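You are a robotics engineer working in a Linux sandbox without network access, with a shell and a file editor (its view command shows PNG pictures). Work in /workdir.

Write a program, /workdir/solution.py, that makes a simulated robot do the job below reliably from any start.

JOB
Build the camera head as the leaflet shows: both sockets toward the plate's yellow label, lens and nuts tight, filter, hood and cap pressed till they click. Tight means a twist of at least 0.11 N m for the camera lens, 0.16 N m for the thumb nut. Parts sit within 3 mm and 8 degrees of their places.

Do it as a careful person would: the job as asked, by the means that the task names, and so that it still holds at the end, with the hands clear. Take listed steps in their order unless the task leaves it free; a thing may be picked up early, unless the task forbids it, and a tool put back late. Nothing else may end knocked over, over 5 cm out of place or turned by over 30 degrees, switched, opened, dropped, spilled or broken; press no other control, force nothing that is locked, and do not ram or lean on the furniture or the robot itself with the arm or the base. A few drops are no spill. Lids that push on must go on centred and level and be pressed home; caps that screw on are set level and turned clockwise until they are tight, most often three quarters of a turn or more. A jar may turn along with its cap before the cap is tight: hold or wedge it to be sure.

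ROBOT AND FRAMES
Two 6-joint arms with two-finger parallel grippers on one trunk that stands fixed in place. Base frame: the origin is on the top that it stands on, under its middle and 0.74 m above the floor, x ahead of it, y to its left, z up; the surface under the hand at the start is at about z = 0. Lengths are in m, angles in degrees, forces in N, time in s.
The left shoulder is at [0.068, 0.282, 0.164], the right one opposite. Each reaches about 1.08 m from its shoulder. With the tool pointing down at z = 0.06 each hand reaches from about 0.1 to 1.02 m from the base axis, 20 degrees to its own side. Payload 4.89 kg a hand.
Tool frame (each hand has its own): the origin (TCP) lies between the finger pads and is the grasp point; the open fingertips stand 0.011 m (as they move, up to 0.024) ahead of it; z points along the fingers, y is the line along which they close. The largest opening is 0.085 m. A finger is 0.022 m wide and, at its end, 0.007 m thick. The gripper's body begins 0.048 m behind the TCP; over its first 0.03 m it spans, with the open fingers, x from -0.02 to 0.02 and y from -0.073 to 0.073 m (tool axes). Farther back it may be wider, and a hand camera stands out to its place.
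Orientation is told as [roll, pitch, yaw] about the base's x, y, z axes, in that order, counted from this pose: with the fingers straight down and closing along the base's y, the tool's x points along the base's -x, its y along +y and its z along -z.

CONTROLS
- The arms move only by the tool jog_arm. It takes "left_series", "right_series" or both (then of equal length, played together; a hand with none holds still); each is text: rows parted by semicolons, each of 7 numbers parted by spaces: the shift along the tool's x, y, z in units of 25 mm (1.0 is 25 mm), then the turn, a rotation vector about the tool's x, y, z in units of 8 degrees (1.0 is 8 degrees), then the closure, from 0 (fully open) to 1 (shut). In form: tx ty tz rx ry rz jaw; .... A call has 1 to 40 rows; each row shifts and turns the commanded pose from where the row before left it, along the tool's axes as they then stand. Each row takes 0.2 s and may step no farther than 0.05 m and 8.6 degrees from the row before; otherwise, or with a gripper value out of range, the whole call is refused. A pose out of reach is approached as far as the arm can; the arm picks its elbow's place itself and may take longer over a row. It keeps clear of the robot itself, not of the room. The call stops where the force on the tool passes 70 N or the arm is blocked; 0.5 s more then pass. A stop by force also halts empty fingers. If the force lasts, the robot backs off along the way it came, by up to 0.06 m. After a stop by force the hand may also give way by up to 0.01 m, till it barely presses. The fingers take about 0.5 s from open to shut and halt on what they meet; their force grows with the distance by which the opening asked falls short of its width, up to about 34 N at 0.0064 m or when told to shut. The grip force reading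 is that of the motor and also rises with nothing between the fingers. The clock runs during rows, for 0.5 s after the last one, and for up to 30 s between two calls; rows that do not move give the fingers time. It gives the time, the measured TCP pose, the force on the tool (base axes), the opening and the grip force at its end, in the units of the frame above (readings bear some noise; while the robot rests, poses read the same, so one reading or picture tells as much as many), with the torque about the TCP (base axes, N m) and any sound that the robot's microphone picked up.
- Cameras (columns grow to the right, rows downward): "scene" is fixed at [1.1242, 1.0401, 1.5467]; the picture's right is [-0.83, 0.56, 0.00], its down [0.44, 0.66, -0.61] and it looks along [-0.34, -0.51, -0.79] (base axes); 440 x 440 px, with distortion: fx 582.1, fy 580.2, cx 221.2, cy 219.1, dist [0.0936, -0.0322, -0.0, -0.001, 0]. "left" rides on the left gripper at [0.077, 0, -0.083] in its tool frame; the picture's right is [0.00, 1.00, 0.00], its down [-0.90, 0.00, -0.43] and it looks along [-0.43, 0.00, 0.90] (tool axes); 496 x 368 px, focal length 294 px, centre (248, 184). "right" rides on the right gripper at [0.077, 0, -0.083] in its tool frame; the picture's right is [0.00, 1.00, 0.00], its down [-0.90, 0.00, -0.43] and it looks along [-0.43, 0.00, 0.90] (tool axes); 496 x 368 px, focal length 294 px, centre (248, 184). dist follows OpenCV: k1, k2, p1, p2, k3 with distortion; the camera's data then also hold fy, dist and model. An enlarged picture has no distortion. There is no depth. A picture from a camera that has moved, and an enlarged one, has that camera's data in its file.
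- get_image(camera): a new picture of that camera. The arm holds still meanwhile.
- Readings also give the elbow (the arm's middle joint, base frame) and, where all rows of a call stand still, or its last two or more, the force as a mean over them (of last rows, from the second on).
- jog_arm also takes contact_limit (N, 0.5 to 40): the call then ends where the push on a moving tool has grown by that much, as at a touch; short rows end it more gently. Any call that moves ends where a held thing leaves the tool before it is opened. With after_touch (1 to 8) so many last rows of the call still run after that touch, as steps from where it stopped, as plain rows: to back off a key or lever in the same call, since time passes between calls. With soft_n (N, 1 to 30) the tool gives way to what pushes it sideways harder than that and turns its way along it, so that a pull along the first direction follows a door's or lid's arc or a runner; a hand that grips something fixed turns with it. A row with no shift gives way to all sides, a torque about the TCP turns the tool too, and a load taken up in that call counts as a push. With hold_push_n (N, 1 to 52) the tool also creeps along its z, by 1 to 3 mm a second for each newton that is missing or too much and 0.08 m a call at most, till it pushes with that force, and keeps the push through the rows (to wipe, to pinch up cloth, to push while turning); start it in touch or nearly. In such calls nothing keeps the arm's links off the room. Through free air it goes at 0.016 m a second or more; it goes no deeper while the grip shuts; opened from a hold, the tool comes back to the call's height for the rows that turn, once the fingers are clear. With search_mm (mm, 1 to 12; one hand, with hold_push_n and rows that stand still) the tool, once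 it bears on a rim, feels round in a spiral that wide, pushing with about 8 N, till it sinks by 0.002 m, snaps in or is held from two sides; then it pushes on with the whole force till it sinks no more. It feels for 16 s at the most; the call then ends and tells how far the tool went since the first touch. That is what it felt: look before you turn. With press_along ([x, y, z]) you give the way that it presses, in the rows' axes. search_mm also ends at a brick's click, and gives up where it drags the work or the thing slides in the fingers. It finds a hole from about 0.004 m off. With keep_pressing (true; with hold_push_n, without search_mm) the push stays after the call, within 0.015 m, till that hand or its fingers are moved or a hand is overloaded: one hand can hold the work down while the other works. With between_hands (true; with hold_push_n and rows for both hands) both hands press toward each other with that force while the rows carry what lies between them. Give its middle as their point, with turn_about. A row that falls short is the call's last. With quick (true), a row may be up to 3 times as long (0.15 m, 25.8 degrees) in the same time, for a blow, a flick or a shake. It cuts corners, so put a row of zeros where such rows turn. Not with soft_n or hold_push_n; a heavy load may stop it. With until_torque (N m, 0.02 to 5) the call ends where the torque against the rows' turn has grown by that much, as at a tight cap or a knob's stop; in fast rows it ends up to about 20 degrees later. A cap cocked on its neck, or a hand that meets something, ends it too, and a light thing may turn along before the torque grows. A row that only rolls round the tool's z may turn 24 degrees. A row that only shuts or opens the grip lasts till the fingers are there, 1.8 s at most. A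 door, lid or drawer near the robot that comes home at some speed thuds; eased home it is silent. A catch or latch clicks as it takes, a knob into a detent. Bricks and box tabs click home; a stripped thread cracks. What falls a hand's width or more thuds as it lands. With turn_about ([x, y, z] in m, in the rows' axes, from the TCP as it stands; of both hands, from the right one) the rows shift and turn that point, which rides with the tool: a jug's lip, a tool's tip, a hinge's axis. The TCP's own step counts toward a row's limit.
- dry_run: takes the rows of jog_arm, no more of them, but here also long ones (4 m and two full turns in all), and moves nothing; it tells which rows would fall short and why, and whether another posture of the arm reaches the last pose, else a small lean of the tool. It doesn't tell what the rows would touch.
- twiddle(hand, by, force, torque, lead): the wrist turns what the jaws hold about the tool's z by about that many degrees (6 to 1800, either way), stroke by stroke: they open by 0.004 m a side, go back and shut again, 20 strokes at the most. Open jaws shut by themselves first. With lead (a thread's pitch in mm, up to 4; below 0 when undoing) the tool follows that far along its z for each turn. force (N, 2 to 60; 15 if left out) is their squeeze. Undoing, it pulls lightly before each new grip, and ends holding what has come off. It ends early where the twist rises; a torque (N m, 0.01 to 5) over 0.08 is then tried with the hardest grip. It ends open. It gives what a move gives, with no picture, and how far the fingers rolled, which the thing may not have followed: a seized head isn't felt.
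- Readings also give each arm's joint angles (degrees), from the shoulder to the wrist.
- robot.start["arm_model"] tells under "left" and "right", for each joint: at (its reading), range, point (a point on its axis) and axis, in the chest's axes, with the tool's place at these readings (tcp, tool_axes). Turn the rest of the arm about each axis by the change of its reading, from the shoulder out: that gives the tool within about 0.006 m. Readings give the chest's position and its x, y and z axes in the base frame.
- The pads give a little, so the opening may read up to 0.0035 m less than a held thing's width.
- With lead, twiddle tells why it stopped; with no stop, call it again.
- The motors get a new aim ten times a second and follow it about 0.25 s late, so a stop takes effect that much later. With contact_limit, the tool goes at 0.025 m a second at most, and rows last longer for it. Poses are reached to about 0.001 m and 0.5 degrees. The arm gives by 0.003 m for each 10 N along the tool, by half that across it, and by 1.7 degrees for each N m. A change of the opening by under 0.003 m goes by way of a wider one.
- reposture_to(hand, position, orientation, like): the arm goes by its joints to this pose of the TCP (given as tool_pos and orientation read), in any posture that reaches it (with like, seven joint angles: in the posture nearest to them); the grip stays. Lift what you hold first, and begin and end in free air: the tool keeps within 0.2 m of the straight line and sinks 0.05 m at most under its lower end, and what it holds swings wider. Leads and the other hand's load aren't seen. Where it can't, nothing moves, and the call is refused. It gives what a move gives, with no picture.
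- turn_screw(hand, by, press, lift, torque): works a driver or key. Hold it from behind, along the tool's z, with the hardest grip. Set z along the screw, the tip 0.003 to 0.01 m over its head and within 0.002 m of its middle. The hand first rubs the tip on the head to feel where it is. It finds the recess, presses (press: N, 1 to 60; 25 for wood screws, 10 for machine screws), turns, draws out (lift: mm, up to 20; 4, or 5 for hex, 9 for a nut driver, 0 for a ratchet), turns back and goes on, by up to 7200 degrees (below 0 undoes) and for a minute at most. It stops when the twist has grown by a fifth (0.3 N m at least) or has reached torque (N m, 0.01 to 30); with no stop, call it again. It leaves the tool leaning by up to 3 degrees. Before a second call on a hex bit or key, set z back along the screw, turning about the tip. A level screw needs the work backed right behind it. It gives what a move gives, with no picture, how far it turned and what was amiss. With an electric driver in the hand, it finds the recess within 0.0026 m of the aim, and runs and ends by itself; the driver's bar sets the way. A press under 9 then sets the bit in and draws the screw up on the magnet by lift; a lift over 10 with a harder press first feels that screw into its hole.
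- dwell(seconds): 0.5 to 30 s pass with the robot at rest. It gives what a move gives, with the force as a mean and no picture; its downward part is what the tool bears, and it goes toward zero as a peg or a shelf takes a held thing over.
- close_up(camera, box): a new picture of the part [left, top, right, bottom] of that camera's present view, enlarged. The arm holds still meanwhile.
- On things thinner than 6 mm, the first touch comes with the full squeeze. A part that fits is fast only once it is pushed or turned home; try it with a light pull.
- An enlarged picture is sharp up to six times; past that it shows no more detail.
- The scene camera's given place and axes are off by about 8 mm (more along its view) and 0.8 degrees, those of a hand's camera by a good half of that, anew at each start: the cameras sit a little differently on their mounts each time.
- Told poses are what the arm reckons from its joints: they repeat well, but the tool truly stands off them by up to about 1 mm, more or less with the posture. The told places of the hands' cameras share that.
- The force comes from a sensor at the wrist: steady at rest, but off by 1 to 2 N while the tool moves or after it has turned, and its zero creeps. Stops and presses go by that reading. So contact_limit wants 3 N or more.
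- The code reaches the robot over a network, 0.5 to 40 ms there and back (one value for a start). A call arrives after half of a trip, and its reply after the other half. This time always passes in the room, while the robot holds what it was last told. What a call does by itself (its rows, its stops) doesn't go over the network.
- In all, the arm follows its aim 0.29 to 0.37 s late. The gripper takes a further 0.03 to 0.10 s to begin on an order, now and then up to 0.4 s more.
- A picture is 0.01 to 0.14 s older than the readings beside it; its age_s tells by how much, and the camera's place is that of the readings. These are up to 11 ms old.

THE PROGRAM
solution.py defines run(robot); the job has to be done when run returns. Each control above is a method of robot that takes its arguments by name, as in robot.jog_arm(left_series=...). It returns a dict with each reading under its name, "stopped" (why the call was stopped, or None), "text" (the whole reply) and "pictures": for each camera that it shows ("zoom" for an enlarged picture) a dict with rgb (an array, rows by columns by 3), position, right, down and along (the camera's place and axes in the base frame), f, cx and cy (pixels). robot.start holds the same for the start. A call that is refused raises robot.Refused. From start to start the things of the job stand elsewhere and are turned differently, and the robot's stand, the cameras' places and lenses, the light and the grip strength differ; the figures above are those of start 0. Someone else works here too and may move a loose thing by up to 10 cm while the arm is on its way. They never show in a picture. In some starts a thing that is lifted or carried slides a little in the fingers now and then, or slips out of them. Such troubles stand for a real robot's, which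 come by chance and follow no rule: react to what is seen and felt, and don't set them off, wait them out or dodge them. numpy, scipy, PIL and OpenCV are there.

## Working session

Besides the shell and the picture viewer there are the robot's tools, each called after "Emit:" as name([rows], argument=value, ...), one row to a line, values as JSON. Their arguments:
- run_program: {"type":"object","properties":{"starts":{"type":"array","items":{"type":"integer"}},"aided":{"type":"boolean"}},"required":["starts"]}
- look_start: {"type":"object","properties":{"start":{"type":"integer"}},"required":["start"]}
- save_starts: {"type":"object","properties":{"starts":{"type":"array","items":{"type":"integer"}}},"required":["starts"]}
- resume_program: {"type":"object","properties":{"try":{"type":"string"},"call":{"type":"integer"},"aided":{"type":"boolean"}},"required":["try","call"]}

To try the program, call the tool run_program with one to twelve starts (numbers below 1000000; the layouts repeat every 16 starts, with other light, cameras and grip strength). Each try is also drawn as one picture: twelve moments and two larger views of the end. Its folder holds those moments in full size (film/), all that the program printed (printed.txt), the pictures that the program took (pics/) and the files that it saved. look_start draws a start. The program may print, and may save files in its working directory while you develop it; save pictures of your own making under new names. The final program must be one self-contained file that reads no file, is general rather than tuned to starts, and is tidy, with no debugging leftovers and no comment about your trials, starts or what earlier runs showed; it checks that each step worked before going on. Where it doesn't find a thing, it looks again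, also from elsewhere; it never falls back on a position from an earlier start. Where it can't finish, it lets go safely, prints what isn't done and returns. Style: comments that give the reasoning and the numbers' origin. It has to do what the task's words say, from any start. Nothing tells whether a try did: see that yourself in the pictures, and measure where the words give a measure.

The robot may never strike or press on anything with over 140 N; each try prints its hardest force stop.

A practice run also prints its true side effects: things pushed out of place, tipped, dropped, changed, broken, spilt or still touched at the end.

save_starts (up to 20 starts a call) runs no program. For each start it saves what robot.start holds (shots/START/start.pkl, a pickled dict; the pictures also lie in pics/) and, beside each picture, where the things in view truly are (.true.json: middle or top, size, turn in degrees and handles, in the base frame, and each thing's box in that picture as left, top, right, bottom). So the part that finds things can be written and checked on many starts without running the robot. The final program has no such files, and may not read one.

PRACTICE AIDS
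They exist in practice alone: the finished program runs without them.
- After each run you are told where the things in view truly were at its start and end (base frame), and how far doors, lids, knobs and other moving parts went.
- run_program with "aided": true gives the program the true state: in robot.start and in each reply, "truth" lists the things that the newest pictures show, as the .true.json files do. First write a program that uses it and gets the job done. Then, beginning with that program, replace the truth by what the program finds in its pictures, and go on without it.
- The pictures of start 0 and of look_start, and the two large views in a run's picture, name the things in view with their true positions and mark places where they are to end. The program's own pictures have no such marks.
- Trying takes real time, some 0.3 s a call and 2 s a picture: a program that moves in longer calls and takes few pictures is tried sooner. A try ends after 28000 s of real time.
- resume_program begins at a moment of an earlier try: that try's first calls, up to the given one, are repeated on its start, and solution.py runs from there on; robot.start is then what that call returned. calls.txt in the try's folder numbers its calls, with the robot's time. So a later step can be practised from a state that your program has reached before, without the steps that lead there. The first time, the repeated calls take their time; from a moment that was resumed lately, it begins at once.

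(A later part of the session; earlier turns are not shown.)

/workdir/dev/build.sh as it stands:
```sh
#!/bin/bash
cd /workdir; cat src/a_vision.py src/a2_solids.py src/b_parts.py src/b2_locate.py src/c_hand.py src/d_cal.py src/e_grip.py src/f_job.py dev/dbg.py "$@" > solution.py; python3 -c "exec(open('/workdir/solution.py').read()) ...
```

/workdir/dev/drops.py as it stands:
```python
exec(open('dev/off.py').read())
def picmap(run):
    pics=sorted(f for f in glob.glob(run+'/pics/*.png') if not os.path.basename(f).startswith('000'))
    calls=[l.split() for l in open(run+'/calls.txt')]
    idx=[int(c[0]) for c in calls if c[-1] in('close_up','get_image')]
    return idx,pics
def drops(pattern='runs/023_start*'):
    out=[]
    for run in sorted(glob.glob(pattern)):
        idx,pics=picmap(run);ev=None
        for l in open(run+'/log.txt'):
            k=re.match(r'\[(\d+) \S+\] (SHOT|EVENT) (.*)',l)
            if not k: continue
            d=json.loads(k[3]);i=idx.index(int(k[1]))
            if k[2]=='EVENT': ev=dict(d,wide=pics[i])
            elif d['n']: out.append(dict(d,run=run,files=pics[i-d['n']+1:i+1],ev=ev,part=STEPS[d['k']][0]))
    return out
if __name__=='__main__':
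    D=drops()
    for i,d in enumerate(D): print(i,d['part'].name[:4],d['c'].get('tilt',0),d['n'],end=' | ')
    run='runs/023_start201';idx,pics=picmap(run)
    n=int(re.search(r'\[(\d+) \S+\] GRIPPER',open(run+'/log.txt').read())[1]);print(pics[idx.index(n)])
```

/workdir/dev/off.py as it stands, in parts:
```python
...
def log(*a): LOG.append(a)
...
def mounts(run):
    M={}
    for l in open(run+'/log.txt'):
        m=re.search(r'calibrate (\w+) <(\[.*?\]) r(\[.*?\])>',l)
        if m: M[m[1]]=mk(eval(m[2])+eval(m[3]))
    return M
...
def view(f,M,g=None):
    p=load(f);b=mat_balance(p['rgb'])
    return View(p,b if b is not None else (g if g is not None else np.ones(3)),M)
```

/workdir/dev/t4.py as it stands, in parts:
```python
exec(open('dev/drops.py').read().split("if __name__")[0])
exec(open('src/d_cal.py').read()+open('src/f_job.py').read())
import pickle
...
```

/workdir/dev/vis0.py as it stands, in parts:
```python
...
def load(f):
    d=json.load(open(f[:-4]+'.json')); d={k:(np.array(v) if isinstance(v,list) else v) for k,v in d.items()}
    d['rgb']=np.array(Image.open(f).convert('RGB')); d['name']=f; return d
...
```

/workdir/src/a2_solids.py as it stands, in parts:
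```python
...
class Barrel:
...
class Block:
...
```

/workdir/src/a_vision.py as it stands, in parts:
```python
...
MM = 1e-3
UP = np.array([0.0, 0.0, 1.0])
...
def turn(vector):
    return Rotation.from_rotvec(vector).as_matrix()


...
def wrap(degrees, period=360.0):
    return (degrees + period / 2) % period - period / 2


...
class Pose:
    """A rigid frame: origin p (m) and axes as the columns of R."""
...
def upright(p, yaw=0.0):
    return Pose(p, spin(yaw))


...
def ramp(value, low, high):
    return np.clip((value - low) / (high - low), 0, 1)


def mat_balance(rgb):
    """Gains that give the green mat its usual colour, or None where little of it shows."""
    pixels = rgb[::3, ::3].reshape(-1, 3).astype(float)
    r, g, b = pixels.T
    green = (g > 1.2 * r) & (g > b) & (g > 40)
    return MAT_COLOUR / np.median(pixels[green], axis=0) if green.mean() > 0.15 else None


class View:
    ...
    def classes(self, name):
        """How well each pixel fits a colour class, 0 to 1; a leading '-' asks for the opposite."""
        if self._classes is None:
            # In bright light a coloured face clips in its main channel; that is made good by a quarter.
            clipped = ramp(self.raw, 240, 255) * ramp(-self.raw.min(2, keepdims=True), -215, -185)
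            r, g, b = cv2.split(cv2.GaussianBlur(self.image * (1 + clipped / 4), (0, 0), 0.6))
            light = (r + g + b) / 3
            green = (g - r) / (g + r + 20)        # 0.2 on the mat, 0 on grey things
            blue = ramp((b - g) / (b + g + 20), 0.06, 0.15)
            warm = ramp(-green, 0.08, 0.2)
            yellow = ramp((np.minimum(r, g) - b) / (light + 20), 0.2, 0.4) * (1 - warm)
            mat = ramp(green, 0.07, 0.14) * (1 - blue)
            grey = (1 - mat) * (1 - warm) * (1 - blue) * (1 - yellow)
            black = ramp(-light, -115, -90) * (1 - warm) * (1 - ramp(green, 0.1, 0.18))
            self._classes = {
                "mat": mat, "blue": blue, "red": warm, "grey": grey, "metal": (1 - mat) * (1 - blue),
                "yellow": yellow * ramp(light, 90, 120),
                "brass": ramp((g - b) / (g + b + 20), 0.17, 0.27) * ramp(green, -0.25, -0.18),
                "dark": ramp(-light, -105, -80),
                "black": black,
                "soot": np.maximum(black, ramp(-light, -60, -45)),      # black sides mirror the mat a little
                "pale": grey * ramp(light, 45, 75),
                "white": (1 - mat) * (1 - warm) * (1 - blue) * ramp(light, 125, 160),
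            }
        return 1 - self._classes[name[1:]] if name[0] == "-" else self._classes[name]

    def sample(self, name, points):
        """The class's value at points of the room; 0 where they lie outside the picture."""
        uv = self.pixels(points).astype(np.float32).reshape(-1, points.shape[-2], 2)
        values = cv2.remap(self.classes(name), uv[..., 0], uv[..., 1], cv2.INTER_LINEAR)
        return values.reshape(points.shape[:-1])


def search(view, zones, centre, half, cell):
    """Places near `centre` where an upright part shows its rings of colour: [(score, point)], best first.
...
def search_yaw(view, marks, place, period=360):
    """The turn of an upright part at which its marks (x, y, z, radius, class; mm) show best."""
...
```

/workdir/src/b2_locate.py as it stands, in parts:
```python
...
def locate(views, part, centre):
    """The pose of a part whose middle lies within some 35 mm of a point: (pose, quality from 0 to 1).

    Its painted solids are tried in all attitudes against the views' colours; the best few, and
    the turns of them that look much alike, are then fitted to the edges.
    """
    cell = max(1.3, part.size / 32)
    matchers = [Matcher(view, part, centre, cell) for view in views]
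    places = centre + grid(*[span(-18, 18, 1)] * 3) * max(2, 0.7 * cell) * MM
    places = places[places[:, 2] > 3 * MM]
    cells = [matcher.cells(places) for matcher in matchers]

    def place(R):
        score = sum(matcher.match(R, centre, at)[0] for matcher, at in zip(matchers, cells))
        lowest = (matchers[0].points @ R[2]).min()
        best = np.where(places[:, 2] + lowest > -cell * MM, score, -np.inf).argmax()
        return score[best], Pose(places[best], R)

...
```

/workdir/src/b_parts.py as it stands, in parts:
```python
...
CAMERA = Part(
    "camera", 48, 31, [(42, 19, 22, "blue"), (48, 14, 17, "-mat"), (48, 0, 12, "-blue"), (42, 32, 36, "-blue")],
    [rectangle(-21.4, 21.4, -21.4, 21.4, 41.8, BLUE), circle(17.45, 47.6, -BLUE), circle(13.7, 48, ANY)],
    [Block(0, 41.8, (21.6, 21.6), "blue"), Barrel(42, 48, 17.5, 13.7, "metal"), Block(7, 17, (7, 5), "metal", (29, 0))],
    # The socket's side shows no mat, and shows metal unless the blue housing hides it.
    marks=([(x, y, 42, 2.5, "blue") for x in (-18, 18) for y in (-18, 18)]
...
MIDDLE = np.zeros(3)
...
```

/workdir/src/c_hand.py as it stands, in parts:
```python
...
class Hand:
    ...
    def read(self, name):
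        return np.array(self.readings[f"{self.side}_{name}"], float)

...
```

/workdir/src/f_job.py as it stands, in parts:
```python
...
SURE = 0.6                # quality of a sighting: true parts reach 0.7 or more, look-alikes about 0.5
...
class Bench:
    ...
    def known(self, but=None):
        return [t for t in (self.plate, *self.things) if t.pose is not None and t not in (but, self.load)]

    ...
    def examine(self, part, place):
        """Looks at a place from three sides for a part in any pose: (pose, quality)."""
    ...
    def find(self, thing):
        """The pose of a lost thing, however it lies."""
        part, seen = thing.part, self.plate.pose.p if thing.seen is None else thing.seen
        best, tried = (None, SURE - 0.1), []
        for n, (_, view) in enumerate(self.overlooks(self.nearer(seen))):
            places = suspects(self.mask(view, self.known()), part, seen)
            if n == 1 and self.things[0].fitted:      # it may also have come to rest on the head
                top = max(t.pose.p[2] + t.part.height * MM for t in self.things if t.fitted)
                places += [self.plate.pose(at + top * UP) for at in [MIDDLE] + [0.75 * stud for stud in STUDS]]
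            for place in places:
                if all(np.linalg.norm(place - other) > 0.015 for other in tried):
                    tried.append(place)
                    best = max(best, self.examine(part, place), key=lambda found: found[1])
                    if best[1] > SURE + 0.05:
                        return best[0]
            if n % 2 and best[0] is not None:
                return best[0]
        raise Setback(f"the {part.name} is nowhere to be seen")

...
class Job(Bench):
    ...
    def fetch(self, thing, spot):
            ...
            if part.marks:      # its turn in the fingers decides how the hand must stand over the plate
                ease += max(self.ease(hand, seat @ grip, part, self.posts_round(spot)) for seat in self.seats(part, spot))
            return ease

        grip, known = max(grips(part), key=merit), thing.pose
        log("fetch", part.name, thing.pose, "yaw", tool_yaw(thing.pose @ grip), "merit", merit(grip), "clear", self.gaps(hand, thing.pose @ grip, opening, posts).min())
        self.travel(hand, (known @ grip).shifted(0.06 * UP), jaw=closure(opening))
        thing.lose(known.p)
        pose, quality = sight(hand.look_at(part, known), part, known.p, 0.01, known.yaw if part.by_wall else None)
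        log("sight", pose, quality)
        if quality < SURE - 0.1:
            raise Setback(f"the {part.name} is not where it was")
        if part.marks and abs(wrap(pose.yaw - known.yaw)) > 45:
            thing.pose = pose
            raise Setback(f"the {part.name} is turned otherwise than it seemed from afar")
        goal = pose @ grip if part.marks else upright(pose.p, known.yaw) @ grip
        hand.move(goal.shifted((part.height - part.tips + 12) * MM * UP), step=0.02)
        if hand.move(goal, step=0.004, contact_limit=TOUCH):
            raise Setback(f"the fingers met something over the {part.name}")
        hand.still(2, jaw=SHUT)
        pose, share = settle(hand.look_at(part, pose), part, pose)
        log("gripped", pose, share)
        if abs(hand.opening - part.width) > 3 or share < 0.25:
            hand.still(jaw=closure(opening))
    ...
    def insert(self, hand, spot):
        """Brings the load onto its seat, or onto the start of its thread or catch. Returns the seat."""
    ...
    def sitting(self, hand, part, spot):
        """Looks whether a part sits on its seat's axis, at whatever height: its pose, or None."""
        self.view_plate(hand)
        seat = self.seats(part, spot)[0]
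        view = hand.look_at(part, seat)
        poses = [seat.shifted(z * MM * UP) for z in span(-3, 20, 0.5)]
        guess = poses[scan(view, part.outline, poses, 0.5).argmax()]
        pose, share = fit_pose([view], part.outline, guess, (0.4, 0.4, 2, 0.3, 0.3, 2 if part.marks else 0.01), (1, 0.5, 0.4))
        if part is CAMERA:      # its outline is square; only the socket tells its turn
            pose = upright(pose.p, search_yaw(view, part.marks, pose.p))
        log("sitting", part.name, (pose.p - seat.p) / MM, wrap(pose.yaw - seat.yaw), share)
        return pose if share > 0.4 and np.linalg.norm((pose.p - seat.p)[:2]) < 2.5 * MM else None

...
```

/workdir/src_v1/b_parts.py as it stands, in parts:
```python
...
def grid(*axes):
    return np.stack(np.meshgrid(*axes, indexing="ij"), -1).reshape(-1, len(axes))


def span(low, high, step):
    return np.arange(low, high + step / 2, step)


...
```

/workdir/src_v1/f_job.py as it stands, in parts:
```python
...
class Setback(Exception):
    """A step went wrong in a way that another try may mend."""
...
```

Emit:
run_program(starts=[301,302,303,304], aided=true)

```text
start 301: the program ran to its end; ended at 1233 s after 455 calls; force stops 0; side effects: none; picture: runs/025_start301/film.png
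truly, at the start (base frame, m): head plate middle [0.446, 0.104, 0.065], turned 83.0 degrees; inspection camera middle [0.602, 0.018, 0.024], turned 134.0 degrees; line laser middle [0.658, 0.142, 0.023], turned 94.0 degrees; line laser middle [0.597, 0.235, 0.023], turned 111.0 degrees; spacer tube middle [0.4, -0.225, 0.05], turned 90.0 degrees; spacer tube middle [0.4, -0.17, 0.05], turned 90.0 degrees; spacer tube middle [0.4, -0.115, 0.05], turned 90.0 degrees; ring light middle [0.461, 0.3, 0.009], turned 90.0 degrees; diffuser ring middle [0.383, 0.449, 0.005], turned 87.0 degrees; camera lens middle [0.456, -0.069, 0.023], turned 122.0 degrees; lens filter middle [0.497, -0.209, 0.008], turned 128.0 degrees; lens hood middle [0.605, -0.178, 0.016], turned 115.0 degrees; lens cap middle [0.561, -0.084, 0.006], turned 72.0 degrees; thumb nut middle [0.576, 0.286, 0.007], turned 118.0 degrees; thumb nut middle [0.649, 0.394, 0.007], turned 83.0 degrees; thumb nut middle [0.497, 0.541, 0.007], turned 80.0 degrees
truly, at the end (base frame, m): head plate middle [0.446, 0.104, 0.065], turned 81.0 degrees; inspection camera middle [0.453, 0.103, 0.038], turned 81.0 degrees; line laser middle [0.423, 0.163, 0.037], turned -176.0 degrees; line laser middle [0.406, 0.055, 0.037], turned 62.0 degrees; spacer tube middle [0.384, 0.114, 0.055], turned 172.0 degrees; spacer tube middle [0.468, 0.045, 0.055], turned 106.0 degrees; spacer tube middle [0.485, 0.153, 0.055], turned 105.0 degrees; ring light middle [0.446, 0.103, 0.106], turned 81.0 degrees; diffuser ring middle [0.45, 0.094, 0.119], turned -159.0 degrees; camera lens middle [0.446, 0.104, 0.081], turned -105.0 degrees; lens filter middle [0.446, 0.104, 0.106], turned 141.0 degrees; lens hood middle [0.446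, 0.104, 0.125], turned 147.0 degrees; lens cap middle [0.446, 0.104, 0.14], turned 123.0 degrees; thumb nut middle [0.383, 0.114, 0.131], turned 49.0 degrees; thumb nut middle [0.485, 0.153, 0.131], turned 173.0 degrees; thumb nut middle [0.468, 0.045, 0.131], turned -34.0 degrees
Step 1: the camera slipped out of the fingers.
Step 3: the filter slipped out of the fingers.
Step 4: the laser slipped out of the fingers.
Step 11: the nut did not come between the fingers.
The camera head is built.

start 302: the program ran to its end; ended at 298 s after 215 calls; force stops 0; side effects: none; picture: runs/025_start302/film.png
truly, at the start (base frame, m): head plate middle [0.512, 0.097, 0.065], turned 81.0 degrees; inspection camera middle [0.484, -0.042, 0.024], turned 99.0 degrees; line laser middle [0.57, 0.227, 0.023], turned 114.0 degrees; line laser middle [0.516, 0.238, 0.023], turned 60.0 degrees; spacer tube middle [0.4, -0.225, 0.05], turned 90.0 degrees; spacer tube middle [0.4, -0.17, 0.05], turned 90.0 degrees; spacer tube middle [0.4, -0.115, 0.05], turned 90.0 degrees; ring light middle [0.413, 0.318, 0.009], turned 91.0 degrees; diffuser ring middle [0.41, 0.508, 0.005], turned 108.0 degrees; camera lens middle [0.493, -0.128, 0.023], turned 101.0 degrees; lens filter middle [0.477, -0.227, 0.008], turned 91.0 degrees; lens hood middle [0.632, -0.233, 0.016], turned 115.0 degrees; lens cap middle [0.604, -0.127, 0.006], turned 71.0 degrees; thumb nut middle [0.539, 0.4, 0.007], turned 60.0 degrees; thumb nut middle [0.65, 0.322, 0.007], turned 93.0 degrees; thumb nut middle [0.587, 0.35, 0.007], turned 91.0 degrees
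truly, at the end (base frame, m): head plate middle [0.509, 0.097, 0.065], turned 81.0 degrees; inspection camera middle [0.507, -0.407, 0.024], turned 7.0 degrees; line laser middle [0.57, 0.227, 0.023], turned 114.0 degrees; line laser middle [0.516, 0.238, 0.023], turned 60.0 degrees; spacer tube middle [0.4, -0.225, 0.05], turned 90.0 degrees; spacer tube middle [0.4, -0.17, 0.05], turned 90.0 degrees; spacer tube middle [0.4, -0.115, 0.05], turned 90.0 degrees; ring light middle [0.413, 0.318, 0.009], turned 91.0 degrees; diffuser ring middle [0.41, 0.508, 0.005], turned 108.0 degrees; camera lens middle [0.493, -0.128, 0.023], turned 101.0 degrees; lens filter middle [0.477, -0.227, 0.008], turned 91.0 degrees; lens hood middle [0.632, -0.233, 0.016], turned 115.0 degrees; lens cap middle [0.604, -0.127, 0.006], turned 71.0 degrees; thumb nut middle [0.539, 0.4, 0.007], turned 60.0 degrees; thumb nut middle [0.65, 0.322, 0.007], turned 93.0 degrees; thumb nut middle [0.587, 0.35, 0.007], turned 91.0 degrees
Step 1: the camera does not sit right.
Step 1: the camera is turned otherwise than it seemed from afar.
Step 1: the camera is turned otherwise than it seemed from afar.
Step 1: the camera does not go onto its seat.
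Step 1: the camera does not sit right.
Step 1: the camera does not go onto its seat.
Gave up: step 1 failed 6 times. Not fitted: camera, lens, filter, laser, laser, spacer, spacer, spacer, ring light, diffuser, nut, nut, nut, hood, cap.

start 303: the program ran to its end; ended at 249 s after 166 calls; force stops 0; side effects: none; picture: runs/025_start303/film.png
truly, at the start (base frame, m): head plate middle [0.465, 0.111, 0.065], turned 96.0 degrees; inspection camera middle [0.416, -0.033, 0.024], turned 95.0 degrees; line laser middle [0.651, 0.117, 0.023], turned 91.0 degrees; line laser middle [0.611, 0.289, 0.023], turned 83.0 degrees; spacer tube middle [0.4, -0.225, 0.05], turned 90.0 degrees; spacer tube middle [0.4, -0.17, 0.05], turned 90.0 degrees; spacer tube middle [0.4, -0.115, 0.05], turned 90.0 degrees; ring light middle [0.452, 0.301, 0.009], turned 83.0 degrees; diffuser ring middle [0.4, 0.491, 0.005], turned 71.0 degrees; camera lens middle [0.528, -0.052, 0.023], turned 95.0 degrees; lens filter middle [0.526, -0.27, 0.008], turned 97.0 degrees; lens hood middle [0.533, -0.19, 0.016], turned 93.0 degrees; lens cap middle [0.635, -0.123, 0.006], turned 74.0 degrees; thumb nut middle [0.655, 0.345, 0.007], turned 90.0 degrees; thumb nut middle [0.53, 0.447, 0.007], turned 97.0 degrees; thumb nut middle [0.579, 0.454, 0.007], turned 111.0 degrees
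truly, at the end (base frame, m): head plate middle [0.462, 0.108, 0.065], turned 94.0 degrees; inspection camera middle [0.469, 0.108, 0.038], turned 93.0 degrees; line laser middle [0.651, 0.117, 0.023], turned 91.0 degrees; line laser middle [0.611, 0.289, 0.023], turned 83.0 degrees; spacer tube middle [0.4, -0.225, 0.05], turned 90.0 degrees; spacer tube middle [0.4, -0.17, 0.05], turned 90.0 degrees; spacer tube middle [0.4, -0.115, 0.05], turned 90.0 degrees; ring light middle [0.452, 0.301, 0.009], turned 83.0 degrees; diffuser ring middle [0.4, 0.491, 0.005], turned 71.0 degrees; camera lens middle [0.528, -0.052, 0.023], turned 95.0 degrees; lens filter middle [0.526, -0.27, 0.008], turned 97.0 degrees; lens hood middle [0.533, -0.19, 0.016], turned 93.0 degrees; lens cap middle [0.635, -0.123, 0.006], turned 74.0 degrees; thumb nut middle [0.655, 0.345, 0.007], turned 90.0 degrees; thumb nut middle [0.53, 0.447, 0.007], turned 97.0 degrees; thumb nut middle [0.579, 0.454, 0.007], turned 111.0 degrees
Step 1: the camera does not sit right.
Step 1: the camera does not go onto its seat.
Step 1: the camera does not sit right.
Step 1: the camera is turned otherwise than it seemed from afar.
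Step 1: the camera is turned otherwise than it seemed from afar.
Step 1: the camera is turned otherwise than it seemed from afar.
Gave up: step 1 failed 6 times. Not fitted: camera, lens, filter, laser, laser, spacer, spacer, spacer, ring light, diffuser, nut, nut, nut, hood, cap.

start 304: the program ran to its end; ended at 2097 s after 726 calls; force stops 0; side effects: none; picture: runs/025_start304/film.png
truly, at the start (base frame, m): head plate middle [0.511, 0.132, 0.065], turned 91.0 degrees; inspection camera middle [0.42, -0.025, 0.024], turned 128.0 degrees; line laser middle [0.624, 0.244, 0.023], turned 63.0 degrees; line laser middle [0.562, 0.302, 0.023], turned 67.0 degrees; spacer tube middle [0.4, -0.225, 0.05], turned 90.0 degrees; spacer tube middle [0.4, -0.17, 0.05], turned 90.0 degrees; spacer tube middle [0.4, -0.115, 0.05], turned 90.0 degrees; ring light middle [0.42, 0.299, 0.009], turned 94.0 degrees; diffuser ring middle [0.388, 0.503, 0.005], turned 79.0 degrees; camera lens middle [0.512, -0.047, 0.023], turned 58.0 degrees; lens filter middle [0.484, -0.242, 0.008], turned 69.0 degrees; lens hood middle [0.551, -0.173, 0.016], turned 107.0 degrees; lens cap middle [0.635, -0.024, 0.006], turned 68.0 degrees; thumb nut middle [0.641, 0.349, 0.007], turned 65.0 degrees; thumb nut middle [0.504, 0.46, 0.007], turned 110.0 degrees; thumb nut middle [0.578, 0.416, 0.007], turned 79.0 degrees
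truly, at the end (base frame, m): head plate middle [0.509, 0.133, 0.065], turned 88.0 degrees; inspection camera middle [0.516, 0.133, 0.038], turned 88.0 degrees; line laser middle [0.48, 0.189, 0.037], turned -115.0 degrees; line laser middle [0.476, 0.08, 0.037], turned 15.0 degrees; spacer tube middle [0.446, 0.135, 0.055], turned -169.0 degrees; spacer tube middle [0.539, 0.077, 0.055], turned 108.0 degrees; spacer tube middle [0.542, 0.187, 0.055], turned 103.0 degrees; ring light middle [0.51, 0.133, 0.106], turned 88.0 degrees; diffuser ring middle [0.514, 0.125, 0.119], turned -152.0 degrees; camera lens middle [0.509, 0.133, 0.081], turned -180.0 degrees; lens filter middle [0.509, 0.133, 0.106], turned 97.0 degrees; lens hood middle [0.509, 0.133, 0.126], turned 151.0 degrees; lens cap middle [0.509, 0.133, 0.141], turned 116.0 degrees; thumb nut middle [0.539, 0.077, 0.131], turned -80.0 degrees; thumb nut middle [0.446, 0.135, 0.131], turned -136.0 degrees; thumb nut middle [0.542, 0.186, 0.131], turned 3.0 degrees
Step 1: the camera slipped out of the fingers.
Step 1: the camera is nowhere to be seen.
Step 1: the camera is nowhere to be seen.
Step 4: the laser slipped out of the fingers.
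Step 7: the spacer slipped out of the fingers.
Step 9: the ring light slipped out of the fingers.
Step 9: the ring light slipped out of the fingers.
Step 12: the nut slipped out of the fingers.
Step 13: the nut slipped out of the fingers.
Step 14: the hood slipped out of the fingers.
Step 14: the hood slipped out of the fingers.
The camera head is built.
```

```bash
cd /workdir && for s in 302 303; do echo == $s; grep -E "^\[" runs/025_start$s/log.txt | grep -v -E "spot|fence|calibrate|locate" | cut -c1-190 | head -24; done
```

```text
== 302
[4 4.8] find plate <[509.1, 100.3, 0.0] r[0.0, -0.0, -9.3]> 0.83
[50 56.3] plate <[511.9, 96.0, -0.0] r[0.0, -0.0, -9.2]> 0.88
[50 56.3] fetch camera <[475.8, -44.9, 0.0] r[-0.0, 0.0, 9.7]> yaw 9.70 merit -3.70 clear 19.39
[52 59.8] sight <[476.3, -44.5, 0.1] r[-0.0, 0.0, 9.5]> 0.87
[56 65.6] gripped <[476.2, -45.1, 0.1] r[-0.0, -0.0, 9.3]> 0.69
[56 65.6] insert camera <[511.9, 96.0, 14.0] r[0.0, 0.0, -9.2]> yaw -9.24 merit -2.90 clear 7.22
[58 68.7] watch <[509.8, 96.6, -0.0] r[0.0, -0.0, -9.6]> 0.77
[60 70.6] hold camera same 0.72 [0.38, 0.1, 0.4, -0.03, -0.07, -0.04] moved 0.73 [0.41, 0.11, 0.4, -0.1, -0.02, -0.08]
[62 74.4] lower 13.61
[63 75.5] lowered 13.51
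[67 82.7] plate <[511.9, 96.0, -0.1] r[-0.0, -0.0, -9.2]> 0.88
[68 82.7] sitting camera [0.32, 0.19, -0.56] -89.83 0.78
[68 82.7] SETBACK the camera does not sit right
[69 86.5] fetch camera <[512.3, 96.2, 13.4] r[-0.0, -0.0, -99.0]> yaw -9.00 merit -18.92 clear 6.53
[71 90.6] sight <[512.1, 96.6, 13.5] r[0.0, -0.0, 80.4]> 0.87
[71 90.6] SETBACK the camera is turned otherwise than it seemed from afar
[72 94.8] fetch camera <[512.1, 96.6, 13.5] r[0.0, -0.0, 80.4]> yaw -9.58 merit -18.76 clear 6.62
[74 98.9] sight <[512.3, 96.4, 13.6] r[0.0, -0.0, -99.4]> 0.87
[74 98.9] SETBACK the camera is turned otherwise than it seemed from afar
[75 103.0] fetch camera <[512.3, 96.4, 13.6] r[0.0, -0.0, -99.4]> yaw -9.35 merit -18.91 clear 6.72
[77 107.2] sight <[512.2, 96.4, 13.7] r[0.0, -0.0, -99.2]> 0.90
[81 112.3] gripped <[511.9, 95.9, 13.8] r[0.0, -0.0, -99.1]> 0.40
[81 112.3] insert camera <[511.9, 96.0, 14.0] r[0.0, 0.0, -9.2]> yaw 80.52 merit -14.87 clear -1.14
[83 116.6] watch <[509.9, 96.5, -0.0] r[0.0, -0.0, -9.5]> 0.73
== 303
[4 3.5] find plate <[470.3, 105.6, -0.0] r[-0.0, 0.0, 6.1]> 0.75
[50 54.6] plate <[464.2, 110.2, 0.0] r[0.0, 0.0, 6.0]> 0.88
[50 54.6] fetch camera <[408.4, -33.4, 0.0] r[-0.0, 0.0, 5.3]> yaw 5.31 merit -11.49 clear 2.39
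[52 58.7] sight <[408.8, -34.6, 0.0] r[0.0, 0.0, 4.2]> 0.81
[56 64.3] gripped <[408.7, -35.0, -0.0] r[0.0, 0.0, 4.1]> 0.78
[56 64.3] insert camera <[464.2, 110.2, 14.0] r[0.0, 0.0, 6.0]> yaw 6.19 merit -3.34 clear 7.18
[58 67.5] watch <[463.8, 108.9, 0.0] r[-0.0, 0.0, 6.2]> 0.82
[60 69.4] hold camera same 0.71 [-0.24, 0.18, -0.01, -0.05, 0.18, 0.01] moved 0.74 [-0.57, 0.2, 0.23, -0.12, -0.05, 0.05]
[62 73.0] lower 14.28
[63 73.8] lowered 14.18
[67 81.3] plate <[464.3, 110.1, 0.0] r[0.0, -0.0, 6.0]> 0.86
[68 81.3] sitting camera [-0.27, -0.01, 0.18] -90.01 0.91
[68 81.3] SETBACK the camera does not sit right
[71 88.8] plate <[464.0, 109.6, 0.0] r[-0.0, 0.0, 6.0]> 0.89
[71 88.8] fetch camera <[464.1, 110.1, 14.2] r[0.0, 0.0, -84.0]> yaw -174.00 merit -18.28 clear 7.27
[73 92.7] sight <[464.1, 109.3, 14.2] r[0.0, -0.0, -83.5]> 0.91
[77 98.3] gripped <[464.0, 108.6, 14.1] r[0.0, -0.0, -83.4]> 0.85
[77 98.3] insert camera <[464.0, 109.6, 14.0] r[0.0, 0.0, 6.0]> yaw -84.02 merit -15.97 clear -1.65
[79 102.5] watch <[464.1, 111.7, 0.0] r[0.0, -0.0, 6.1]> 0.79
[81 104.4] hold camera same 0.70 [0.35, -0.12, 0.06, 0.07, -0.17, -0.0] moved 0.71 [0.67, -0.17, -0.17, 0.22, 0.09, 0.03]
[83 107.0] lower 27.98
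[84 107.0] hold camera same 0.71 [0.08, -0.02, -0.07, 0.08, 0.03, -0.01] moved 0.74 [0.6, -0.04, -0.4, 0.17, 0.58, 0.01]
[86 108.2] hold camera same 0.72 [0.08, 0.04, -0.03, 0.05, 0.05, -0.0] moved 0.72 [0.43, 0.02, -0.26, 0.09, 0.39, 0.02]
[88 110.6] lower 26.79
```

```bash
cd /workdir && for s in 301 304; do echo == $s; grep -E "^\[" runs/025_start$s/log.txt | grep -E "sitting|SETB|FORCED|regrip|shove|truth|examine" | sed -e 's/ r\[[^]]*\]//g' | cut -c1-170; done
```

```text
== 301
[56 64.9] FORCED DROP 10
[58 71.1] SETBACK the camera slipped out of the fingers
[62 78.6] sitting camera [0.06, 0.05, -2.7] -172.83 0.06
[71 93.3] examine camera [492.0, 60.38, 15.0] <[497.9, 71.1, 13.2]> 0.69
[71 93.3]   truth (([505.0, 73.0, 38.0] 0)) got ([497.44, 71.07, 37.15] 1.05)
[71 93.3] regrip camera 22.42 left lean 3.97 5.00 tilt 1.05 0.00 room [380.51, 649.86, 47.86] wrist 32.92 -67.43
[86 148.6] examine camera [379.58, 649.7, 23.71] <[378.7, 649.7, 0.0]> 0.65
[86 148.6]   truth (([386.0, 649.0, 24.0] 0)) got ([378.7, 649.67, 24.02] 0.05)
[107 200.8] sitting camera [0.14, -0.37, -0.35] -0.67 0.97
[133 338.0] sitting lens [0.16, 0.28, 0.02] 0.00 0.74
[139 346.5] FORCED DROP 10
[141 353.1] SETBACK the filter slipped out of the fingers
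[150 371.4] examine filter [478.0, -101.88, 15.0] <[477.8, -93.7, 0.0]> 0.86
[150 371.4]   truth (([478.0, -93.0, 8.0] 0)) got ([477.82, -93.66, 8.02] 0.06)
[168 404.0] sitting filter [0.42, 0.39, 0.46] 0.00 0.90
[177 418.7] FORCED DROP 18
[179 426.6] SETBACK the laser slipped out of the fingers
[188 446.8] examine laser [544.0, 150.67, 15.0] <[544.7, 151.5, 0.4]> 0.83
[188 446.8]   truth (([545.0, 152.0, 23.0] 0)) got ([544.62, 151.47, 23.36] 0.09)
[206 478.6] sitting laser [0.08, -0.08, -0.89] 0.00 0.53
[224 502.8] sitting laser [0.23, -0.28, 0.21] 0.00 0.56
[247 538.7] sitting spacer [0.28, 0.08, -1.06] -0.00 0.86
[266 568.3] sitting spacer [0.1, 0.4, -0.85] -0.00 0.81
[286 596.9] sitting spacer [0.25, -0.15, 0.4] -0.00 0.88
[308 629.3] sitting ring light [0.41, -0.49, -0.07] 0.06 0.79
[326 656.4] sitting diffuser [0.6, -0.65, -0.5] 0.13 0.73
[333 666.0] SETBACK the nut did not come between the fingers
[342 683.9] examine nut [582.0, 334.07, 15.0] <[582.4, 332.6, 0.0]> 0.88
[342 683.9]   truth (([576.0, 286.0, 7.0] 0) ([583.0, 334.0, 7.0] 0)) got ([582.39, 332.61, 7.0] 0.01)
[365 845.4] sitting nut [-0.07, 0.09, -0.41] -0.00 0.94
[388 1008.5] sitting nut [-0.02, 0.09, -0.37] 0.00 1.00
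[411 1170.2] sitting nut [-0.05, 0.0, -0.35] -0.00 0.90
[431 1199.2] sitting hood [0.1, 0.65, -0.81] 0.00 0.63
[454 1229.0] sitting cap [0.69, 0.89, -0.17] 0.00 0.75
== 304
[55 67.6] FORCED DROP 11
[57 74.0] SETBACK the camera slipped out of the fingers
[61 81.8] sitting camera [0.17, 0.06, -3.83] -172.84 0.08
[70 98.9] examine camera [464.0, 55.82, 15.0] <[462.3, 81.8, 50.3]> 0.44
[70 98.9]   truth (([487.0, 85.0, 56.0] 0)) got ([485.5, 87.61, 48.3] 94.77)
[78 126.1] examine camera [476.0, 115.77, 15.0] <[487.3, 82.6, 26.8]> 0.28
[78 126.1]   truth (([487.0, 85.0, 56.0] 0)) got ([480.62, 104.07, 35.27] 69.31)
[93 168.5] examine camera [498.0, 72.42, 15.0] <[491.4, 84.7, 24.0]> 0.35
[93 168.5]   truth (([487.0, 85.0, 56.0] 0)) got ([492.96, 103.65, 38.55] 52.57)
[99 194.0] examine camera [468.0, 12.42, 15.0] <[467.1, 58.8, 38.2]> 0.20
[99 194.0]   truth () got ([485.37, 48.51, 49.93] 60.78)
[107 224.8] examine camera [402.0, -100.46, 15.0] <[425.2, -134.0, 32.7]> 0.31
[107 224.8]   truth () got ([401.93, -136.09, 38.35] 76.48)
[119 264.1] examine camera [404.0, -232.05, 15.0] <[384.6, -203.7, 39.6]> 0.27
[119 264.1]   truth () got ([405.81, -195.9, 47.76] 70.20)
[119 264.1] SETBACK the camera is nowhere to be seen
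[123 283.9] sitting camera [0.22, 0.01, -3.47] -174.78 0.10
[132 301.1] examine camera [464.0, 54.21, 15.0] <[483.5, 65.3, 52.2]> 0.45
[132 301.1]   truth (([487.0, 85.0, 56.0] 0)) got ([477.82, 88.13, 47.31] 101.71)
[140 328.9] examine camera [476.0, 115.59, 15.0] <[494.6, 78.8, 28.1]> 0.28
[140 328.9]   truth (([487.0, 85.0, 56.0] 0)) got ([478.52, 96.63, 27.39] 91.81)
[155 374.2] examine camera [496.0, 74.23, 15.0] <[491.1, 88.6, 22.2]> 0.32
[155 374.2]   truth (([487.0, 85.0, 56.0] 0)) got ([469.9, 99.78, 22.15] 90.01)
[161 401.6] examine camera [476.0, 10.23, 15.0] <[468.6, 53.5, 39.0]> 0.19
[161 401.6]   truth () got ([487.73, 45.31, 50.98] 60.04)
[169 432.3] examine camera [500.0, 99.5, 15.0] <[476.1, 87.9, 27.0]> 0.37
[169 432.3]   truth (([487.0, 85.0, 56.0] 0)) got ([487.32, 104.83, 39.79] 57.81)
[175 458.1] examine camera [404.0, -100.5, 15.0] <[425.2, -135.0, 27.1]> 0.32
[175 458.1]   truth () got ([403.0, -134.94, 36.21] 67.64)
[187 501.8] examine camera [404.0, -232.52, 15.0] <[386.6, -207.4, 45.2]> 0.26
[187 501.8]   truth () got ([407.16, -197.73, 52.93] 71.27)
[187 501.8] SETBACK the camera is nowhere to be seen
[191 524.3] sitting camera [0.13, -0.02, -3.54] -172.79 0.09
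[200 541.3] examine camera [464.0, 56.22, 15.0] <[460.4, 77.6, 53.4]> 0.54
[200 541.3]   truth (([487.0, 85.0, 56.0] 0)) got ([483.45, 84.31, 53.09] 90.77)
[208 569.6] examine camera [476.0, 115.65, 15.0] <[486.6, 82.6, 26.8]> 0.33
[208 569.6]   truth (([487.0, 85.0, 56.0] 0)) got ([479.96, 103.87, 35.57] 68.56)
[208 569.6] regrip camera 7.76 left lean 15.83 75.00 tilt 90.77 0.00 room [560.44, 644.56, 36.61] wrist -146.48 -25.63
[222 626.4] examine camera [553.54, 651.04, 25.65] <[538.1, 666.0, 21.6]> 0.55
[222 626.4]   truth (([555.0, 648.0, 29.0] 90)) got ([555.25, 649.19, 21.61] 90.01)
[222 626.4] regrip camera 19.30 left lean 45.01 45.00 tilt 90.01 0.00 room [551.96, 653.04, 28.14] wrist 121.52 70.83
[236 676.0] examine camera [555.69, 649.9, 23.48] <[555.5, 650.3, 0.1]> 0.58
[236 676.0]   truth (([551.0, 654.0, 24.0] 0)) got ([555.43, 650.23, 24.1] 0.20)
[256 727.8] sitting camera [-0.13, -0.21, -0.46] -0.76 0.91
[282 869.6] sitting lens [0.07, 0.03, 0.08] 0.00 0.75
[299 894.4] sitting filter [0.04, 0.07, 0.76] 0.00 0.84
[308 909.3] FORCED DROP 7
[310 915.2] SETBACK the laser slipped out of the fingers
[314 921.8] sitting laser [0.08, -0.14, 17.95] 0.00 0.05
[322 940.5] examine laser [608.0, 254.41, 15.0] <[596.3, 241.2, 7.0]> 0.83
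[322 940.5]   truth (([615.0, 254.0, 8.0] 90) ([562.0, 302.0, 23.0] 0)) got ([614.99, 254.54, 7.06] 89.96)
[322 940.5] regrip laser 10.94 left lean 19.96 70.00 tilt 89.96 0.00 room [590.36, 582.05, 28.43] wrist -147.84 -41.54
[336 986.2] examine laser [580.49, 600.64, 23.96] <[580.9, 599.6, 0.0]> 0.83
[336 986.2]   truth (([581.0, 599.0, 23.0] 0)) got ([580.89, 599.6, 23.0] 0.02)
[354 1020.5] sitting laser [-0.06, -0.22, 0.44] -0.00 0.53
[372 1045.2] sitting laser [-0.12, 0.08, -0.27] -0.00 0.55
[394 1082.5] sitting spacer [-0.31, 0.26, 0.27] -0.00 0.87
[400 1091.9] FORCED DROP 5
[402 1097.5] SETBACK the spacer slipped out of the fingers
[411 1113.2] examine spacer [418.0, -196.34, 15.0] <[462.3, -218.9, 7.8]> 0.85
[411 1113.2]   truth (([425.0, -201.0, 15.0] 81) ([400.0, -169.0, 50.0] 0)) got ([425.77, -200.35, 14.65] 80.53)
[411 1113.2] regrip spacer 14.82 right lean 24.47 75.00 tilt 80.53 180.00 room [524.75, -369.58, 74.6] wrist 152.51 -27.79
[426 1156.2] examine spacer [530.11, -349.21, 40.5] <[531.1, -347.8, 0.0]> 0.84
[426 1156.2]   truth (([531.0, -348.0, 42.0] 180)) got ([531.02, -347.78, 41.51] 0.09)
[445 1189.7] sitting spacer [-0.25, 0.57, 0.44] -0.00 0.83
[464 1219.4] sitting spacer [0.55, -0.17, 1.26] -0.00 0.85
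[475 1239.1] SETBACK the ring light slipped out of the fingers
[484 1256.3] examine ring light [426.0, 280.22, 15.0] <[418.1, 300.0, 0.0]> 0.80
[484 1256.3]   truth (([419.0, 299.0, 9.0] 0)) got ([418.08, 300.02, 9.03] 0.02)
[498 1287.9] SETBACK the ring light slipped out of the fingers
[502 1295.3] sitting ring light [0.75, -0.58, -0.16] 0.11 0.84
[506 1297.9] sitting ring light [0.81, -0.51, -0.07] 0.15 0.84
[524 1327.0] sitting diffuser [0.74, -0.23, -0.46] 0.02 0.77
[547 1493.0] sitting nut [0.23, -0.36, -0.37] 0.00 0.96
[553 1501.8] FORCED DROP 12
[555 1508.4] SETBACK the nut slipped out of the fingers
[564 1527.0] examine nut [490.0, 378.21, 15.0] <[490.4, 378.9, 0.0]> 0.86
[564 1527.0]   truth (([490.0, 378.0, 7.0] 0)) got ([490.38, 378.94, 7.0] 0.04)
[587 1692.8] sitting nut [0.02, -0.39, -0.39] -0.00 0.81
[593 1700.8] FORCED DROP 25
[595 1710.1] SETBACK the nut slipped out of the fingers
[599 1717.3] sitting nut [0.18, -0.05, -2.73] -0.00 0.08
[607 1736.1] examine nut [558.0, 188.42, 15.0] <[533.6, 171.7, 40.3]> 0.00
[607 1736.1]   truth () got ([532.0, 170.42, 47.0] 17.47)
[614 1756.8] examine nut [490.0, 48.42, 15.0] <[473.7, 76.5, 26.5]> 0.20
[614 1756.8]   truth () got ([479.86, 74.92, 23.5] 115.20)
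[621 1779.1] examine nut [492.0, 168.42, 15.0] <[530.5, 171.6, 45.1]> 0.17
[621 1779.1]   truth () got ([529.46, 171.46, 52.06] 8.77)
[630 1799.2] examine nut [678.0, 161.57, 15.0] <[684.7, 170.8, 0.0]> 0.85
[630 1799.2]   truth (([685.0, 170.0, 7.0] 0)) got ([684.68, 170.82, 7.01] 0.05)
[653 1965.4] sitting nut [0.25, -0.28, -0.57] 0.00 0.93
[662 1982.5] FORCED DROP 9
[664 1988.8] SETBACK the hood slipped out of the fingers
[673 2004.6] examine hood [542.0, -78.8, 15.0] <[538.4, -89.3, 0.1]> 0.87
[673 2004.6]   truth (([538.0, -90.0, 16.0] 0)) got ([538.35, -89.33, 16.06] 0.16)
[681 2021.6] SETBACK the hood slipped out of the fingers
[690 2042.0] examine hood [544.0, -78.11, 15.0] <[539.9, -86.8, 0.1]> 0.89
[690 2042.0]   truth (([540.0, -88.0, 16.0] 0)) got ([539.91, -86.8, 16.05] 0.14)
[707 2070.1] sitting hood [0.01, 0.97, -0.28] 0.00 0.66
[725 2093.4] sitting cap [0.28, 0.31, 1.46] -0.00 0.87
```

```bash
cd /workdir && export OMP_NUM_THREADS=1 OPENBLAS_NUM_THREADS=1 && ls -l --time-style=full-iso runs/025_start30*/film.png runs/025_start30*/log.txt | cut -c30-110; cat > dev/t15.py <<'E'
exec(open('dev/drops.py').read().split("if __name__")[0])
from PIL import Image
ims=[]
for s,ns in ((301,(107,82,84,86)),(302,(68,)),(303,(68,)),(304,(256,218,220,222,234,236))):
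    run=f'runs/025_start{s}';idx,pics=picmap(run)
    for n in ns:
        k=min(range(len(idx)),key=lambda i:abs(idx[i]-n))
        im=load(pics[k])['rgb'];ims.append(cv2.resize(im,(400,297),interpolation=cv2.INTER_AREA))
Image.fromarray(np.vstack([np.hstack(ims[k:k+4]) for k in (0,4,8)])).save('dev/m.png')
E
python3 dev/t15.py
```

```text
427 1970-01-01 00:00:00.000000000 +0000 runs/025_start301/film.png
894 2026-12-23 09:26:13.242526150 +0000 runs/025_start301/log.txt
685 1970-01-01 00:00:00.000000000 +0000 runs/025_start302/film.png
160 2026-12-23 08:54:40.541691577 +0000 runs/025_start302/log.txt
727 1970-01-01 00:00:00.000000000 +0000 runs/025_start303/film.png
752 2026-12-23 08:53:29.937694748 +0000 runs/025_start303/log.txt
766 1970-01-01 00:00:00.000000000 +0000 runs/025_start304/film.png
982 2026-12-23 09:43:43.781559400 +0000 runs/025_start304/log.txt
```

View /workdir/dev/m.png

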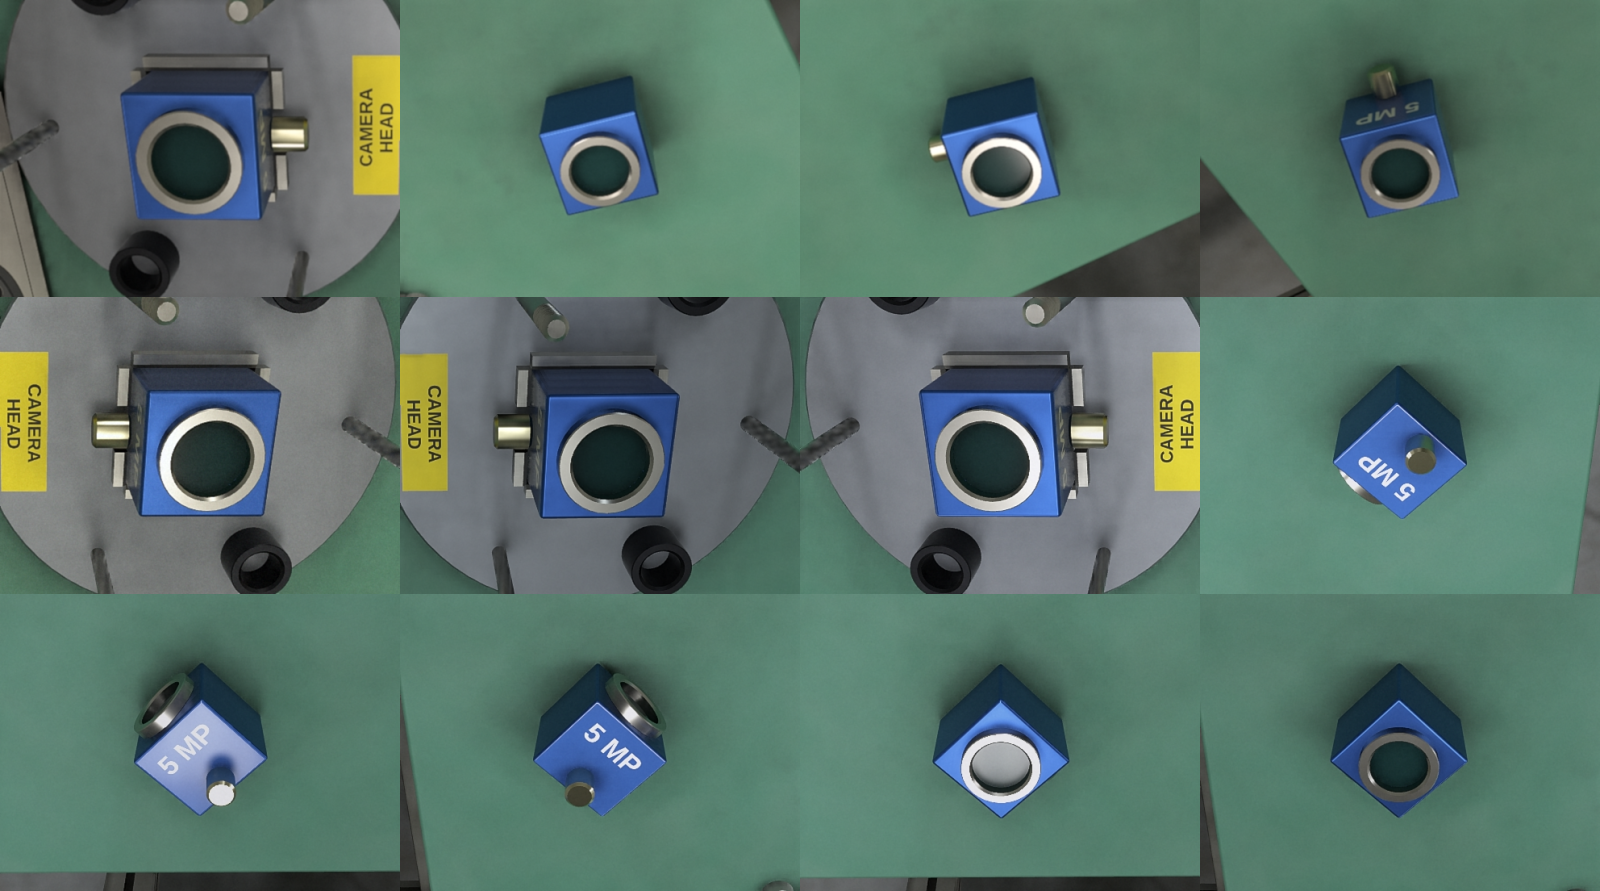

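```bash
cd /workdir && python3 - <<'E'
s=open('src/a_vision.py').read()
s=s.replace('''                "dark": ramp(-light, -105, -80),
''','''                "dark": ramp(-light, -105, -80), "light": light / 255,
                "navy": np.maximum(blue, ramp((b - r) / (b + r + 20), 0.2, 0.3)),       # blue that mirrors the mat
''')
open('src/a_vision.py','w').write(s)
s=open('src/b_parts.py').read()
s=s.replace('''    [Block(0, 41.8, (21.6, 21.6), "blue"), Barrel(42, 48, 17.5, 13.7, "metal"), Block(7, 17, (7, 5), "metal", (29, 0))],
''','''    [Block(0, 41.8, (21.6, 21.6), "navy"), Barrel(42, 48, 17.5, 13.7, "metal"), Barrel(42, 43, 13.7, 0, "-blue"),
     Block(7, 17, (7, 5), "metal", (29, 0))],
''')
s+='''

def shows_socket(view, camera):
    """Whether the camera's polished socket shows over the plain plate, by its streaks of light and dark."""
    light = view.sample("light", camera(grid([31], span(-7, 7, 0.5), [12]) * MM))
    return np.ptp(light) > 0.4 * light.mean()
'''
open('src/b_parts.py','w').write(s)
s=open('src/b2_locate.py').read()
s=s.replace('''    places = centre + grid(*[span(-18, 18, 1)] * 3) * max(2, 0.7 * cell) * MM
''','''    places = centre + grid(*[span(-18, 18, 1)] * 2, span(-18, 24, 1)) * max(2, 0.7 * cell) * MM
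''')
open('src/b2_locate.py','w').write(s)
s=open('src/f_job.py').read()
s=s.replace('''        if part is CAMERA:      # its outline is square; only the socket tells its turn
            pose = upright(pose.p, search_yaw(view, part.marks, pose.p))
''','''        if part is CAMERA and not shows_socket(view, pose):      # its outline is square; only the socket tells its turn
            share = 0
''')
s=s.replace('''0.01, known.yaw if part.by_wall else None)''','''0.01, known.yaw)''')
s=s.replace('''        if part.marks and abs(wrap(pose.yaw - known.yaw)) > 45:
            thing.pose = pose
            raise Setback(f"the {part.name} is turned otherwise than it seemed from afar")
''','')
s=s.replace('''            for place in places:
                if all(np.linalg.norm(place - other) > 0.015 for other in tried):
                    tried.append(place)
                    best = max(best, self.examine(part, place), key=lambda found: found[1])
                    if best[1] > SURE + 0.05:
                        return best[0]
''','''            while places:
                place = places.pop(0)
                if all(np.linalg.norm(place - other) > 0.015 for other in tried):
                    tried.append(place)
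                    pose, quality = self.examine(part, place)
                    if quality > SURE + 0.05:
                        return pose
                    if quality > SURE - 0.2:      # it may have lain at the pictures' edge
                        places.insert(0, pose(part.middle))
                    best = max(best, (pose, quality), key=lambda found: found[1])
''')
open('src/f_job.py','w').write(s)
E
sed -i "s/\['\(.*\)'\]$/&/" dev/off.py
cat > dev/t16.py <<'E'
exec(open('dev/drops.py').read().split("if __name__")[0])
cv2.setNumThreads(1)
D=drops()
for s,n,side in ((301,107,'left'),(302,68,'right'),(303,68,'right'),(304,256,'left')):
    run=f'runs/025_start{s}';idx,pics=picmap(run);M=mounts(run)
    l=[l for l in open(run+'/log.txt') if l.startswith(f'[{n-1} ') and ' plate ' in l][0]
    m=re.search(r'<(\[.*?\]) r(\[.*?\])>',l);P=Pose(np.array(eval(m[1]))*MM+.014*UP,turn(np.radians(eval(m[2]))))
    v=view(pics[idx.index(n)],M[side],mat_balance(load([f for f in pics if f.endswith(side+'.png')][-1])['rgb']))
    out=[]
    for a in (0,90,180,270):
        light = v.sample("light", (P@upright(MIDDLE,a))(grid([31], span(-7, 7, 0.5), [12]) * MM));out.append(round(float(np.ptp(light)/light.mean()),2))
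    # the empty nest
    k=[i for i,l in enumerate(open(run+'/log.txt')) if ' plate <' in l and 'find' not in l][0];l=open(run+'/log.txt').readlines()[k];n0=int(l[1:].split()[0])
    v=view(pics[idx.index(n0)],M['right'],np.ones(3));light = v.sample("light", P(grid([31], span(-7, 7, 0.5), [12]) * MM))
    print(s,out,'empty',np.ptp(light)/light.mean())
def case(a):
    files,M,c,g=a
    po,q=locate([view(f,M,g) for f in files],CAMERA,c*[1,1,0]+.015*UP)
    box=po(np.array([7,0,24])*MM)
    return f"tilt {po.tilt:.0f} q {q:.2f} err {np.linalg.norm(box-c)/MM:.0f}"
C=[(d['files'],mounts(d['run'])[d['side']],np.array(d['c']['centre']),mat_balance(load(d['ev']['wide'])['rgb'])) for d in D if d['part'] is CAMERA]
for s,n,side,c in ((301,71,'right',[505,73,38]),(301,86,'left',[386,649,24]),(304,70,'right',[487,85,56]),(304,222,'left',[555,648,29]),(304,236,'left',[551,654,24])):
    run=f'runs/025_start{s}';idx,pics=picmap(run);i=idx.index(n)
    C.append((pics[i-2:i+1],mounts(run)[side],np.array(c)*MM,mat_balance(load([f for f in pics if f.endswith(side+'.png')][-1])['rgb'])))
from multiprocessing import Pool
print(*Pool(2).map(case,C,1),sep='\n')
E
export OMP_NUM_THREADS=1 OPENBLAS_NUM_THREADS=1; time python3 dev/t16.py
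```

```text
301 [1.46, 0.04, 0.09, 0.14] empty 0.044398118
302 [1.43, 0.12, 0.2, 0.1] empty 0.089882985
303 [2.08, 0.52, 0.12, 0.05] empty 0.039918188
304 [1.3, 0.07, 0.14, 0.13] empty 0.06111594
tilt 90 q 0.76 err 2
tilt 0 q 0.76 err 0
tilt 90 q 0.65 err 1
tilt 90 q 0.76 err 1
tilt 90 q 0.75 err 10
tilt 90 q 0.77 err 1
tilt 180 q 0.89 err 1
tilt 0 q 0.78 err 15
tilt 0 q 0.76 err 1
tilt 0 q 0.79 err 1
tilt 90 q 0.67 err 1
tilt 0 q 0.79 err 1
real	3m10.355s
user	5m1.470s
sys	0m0.495s
```

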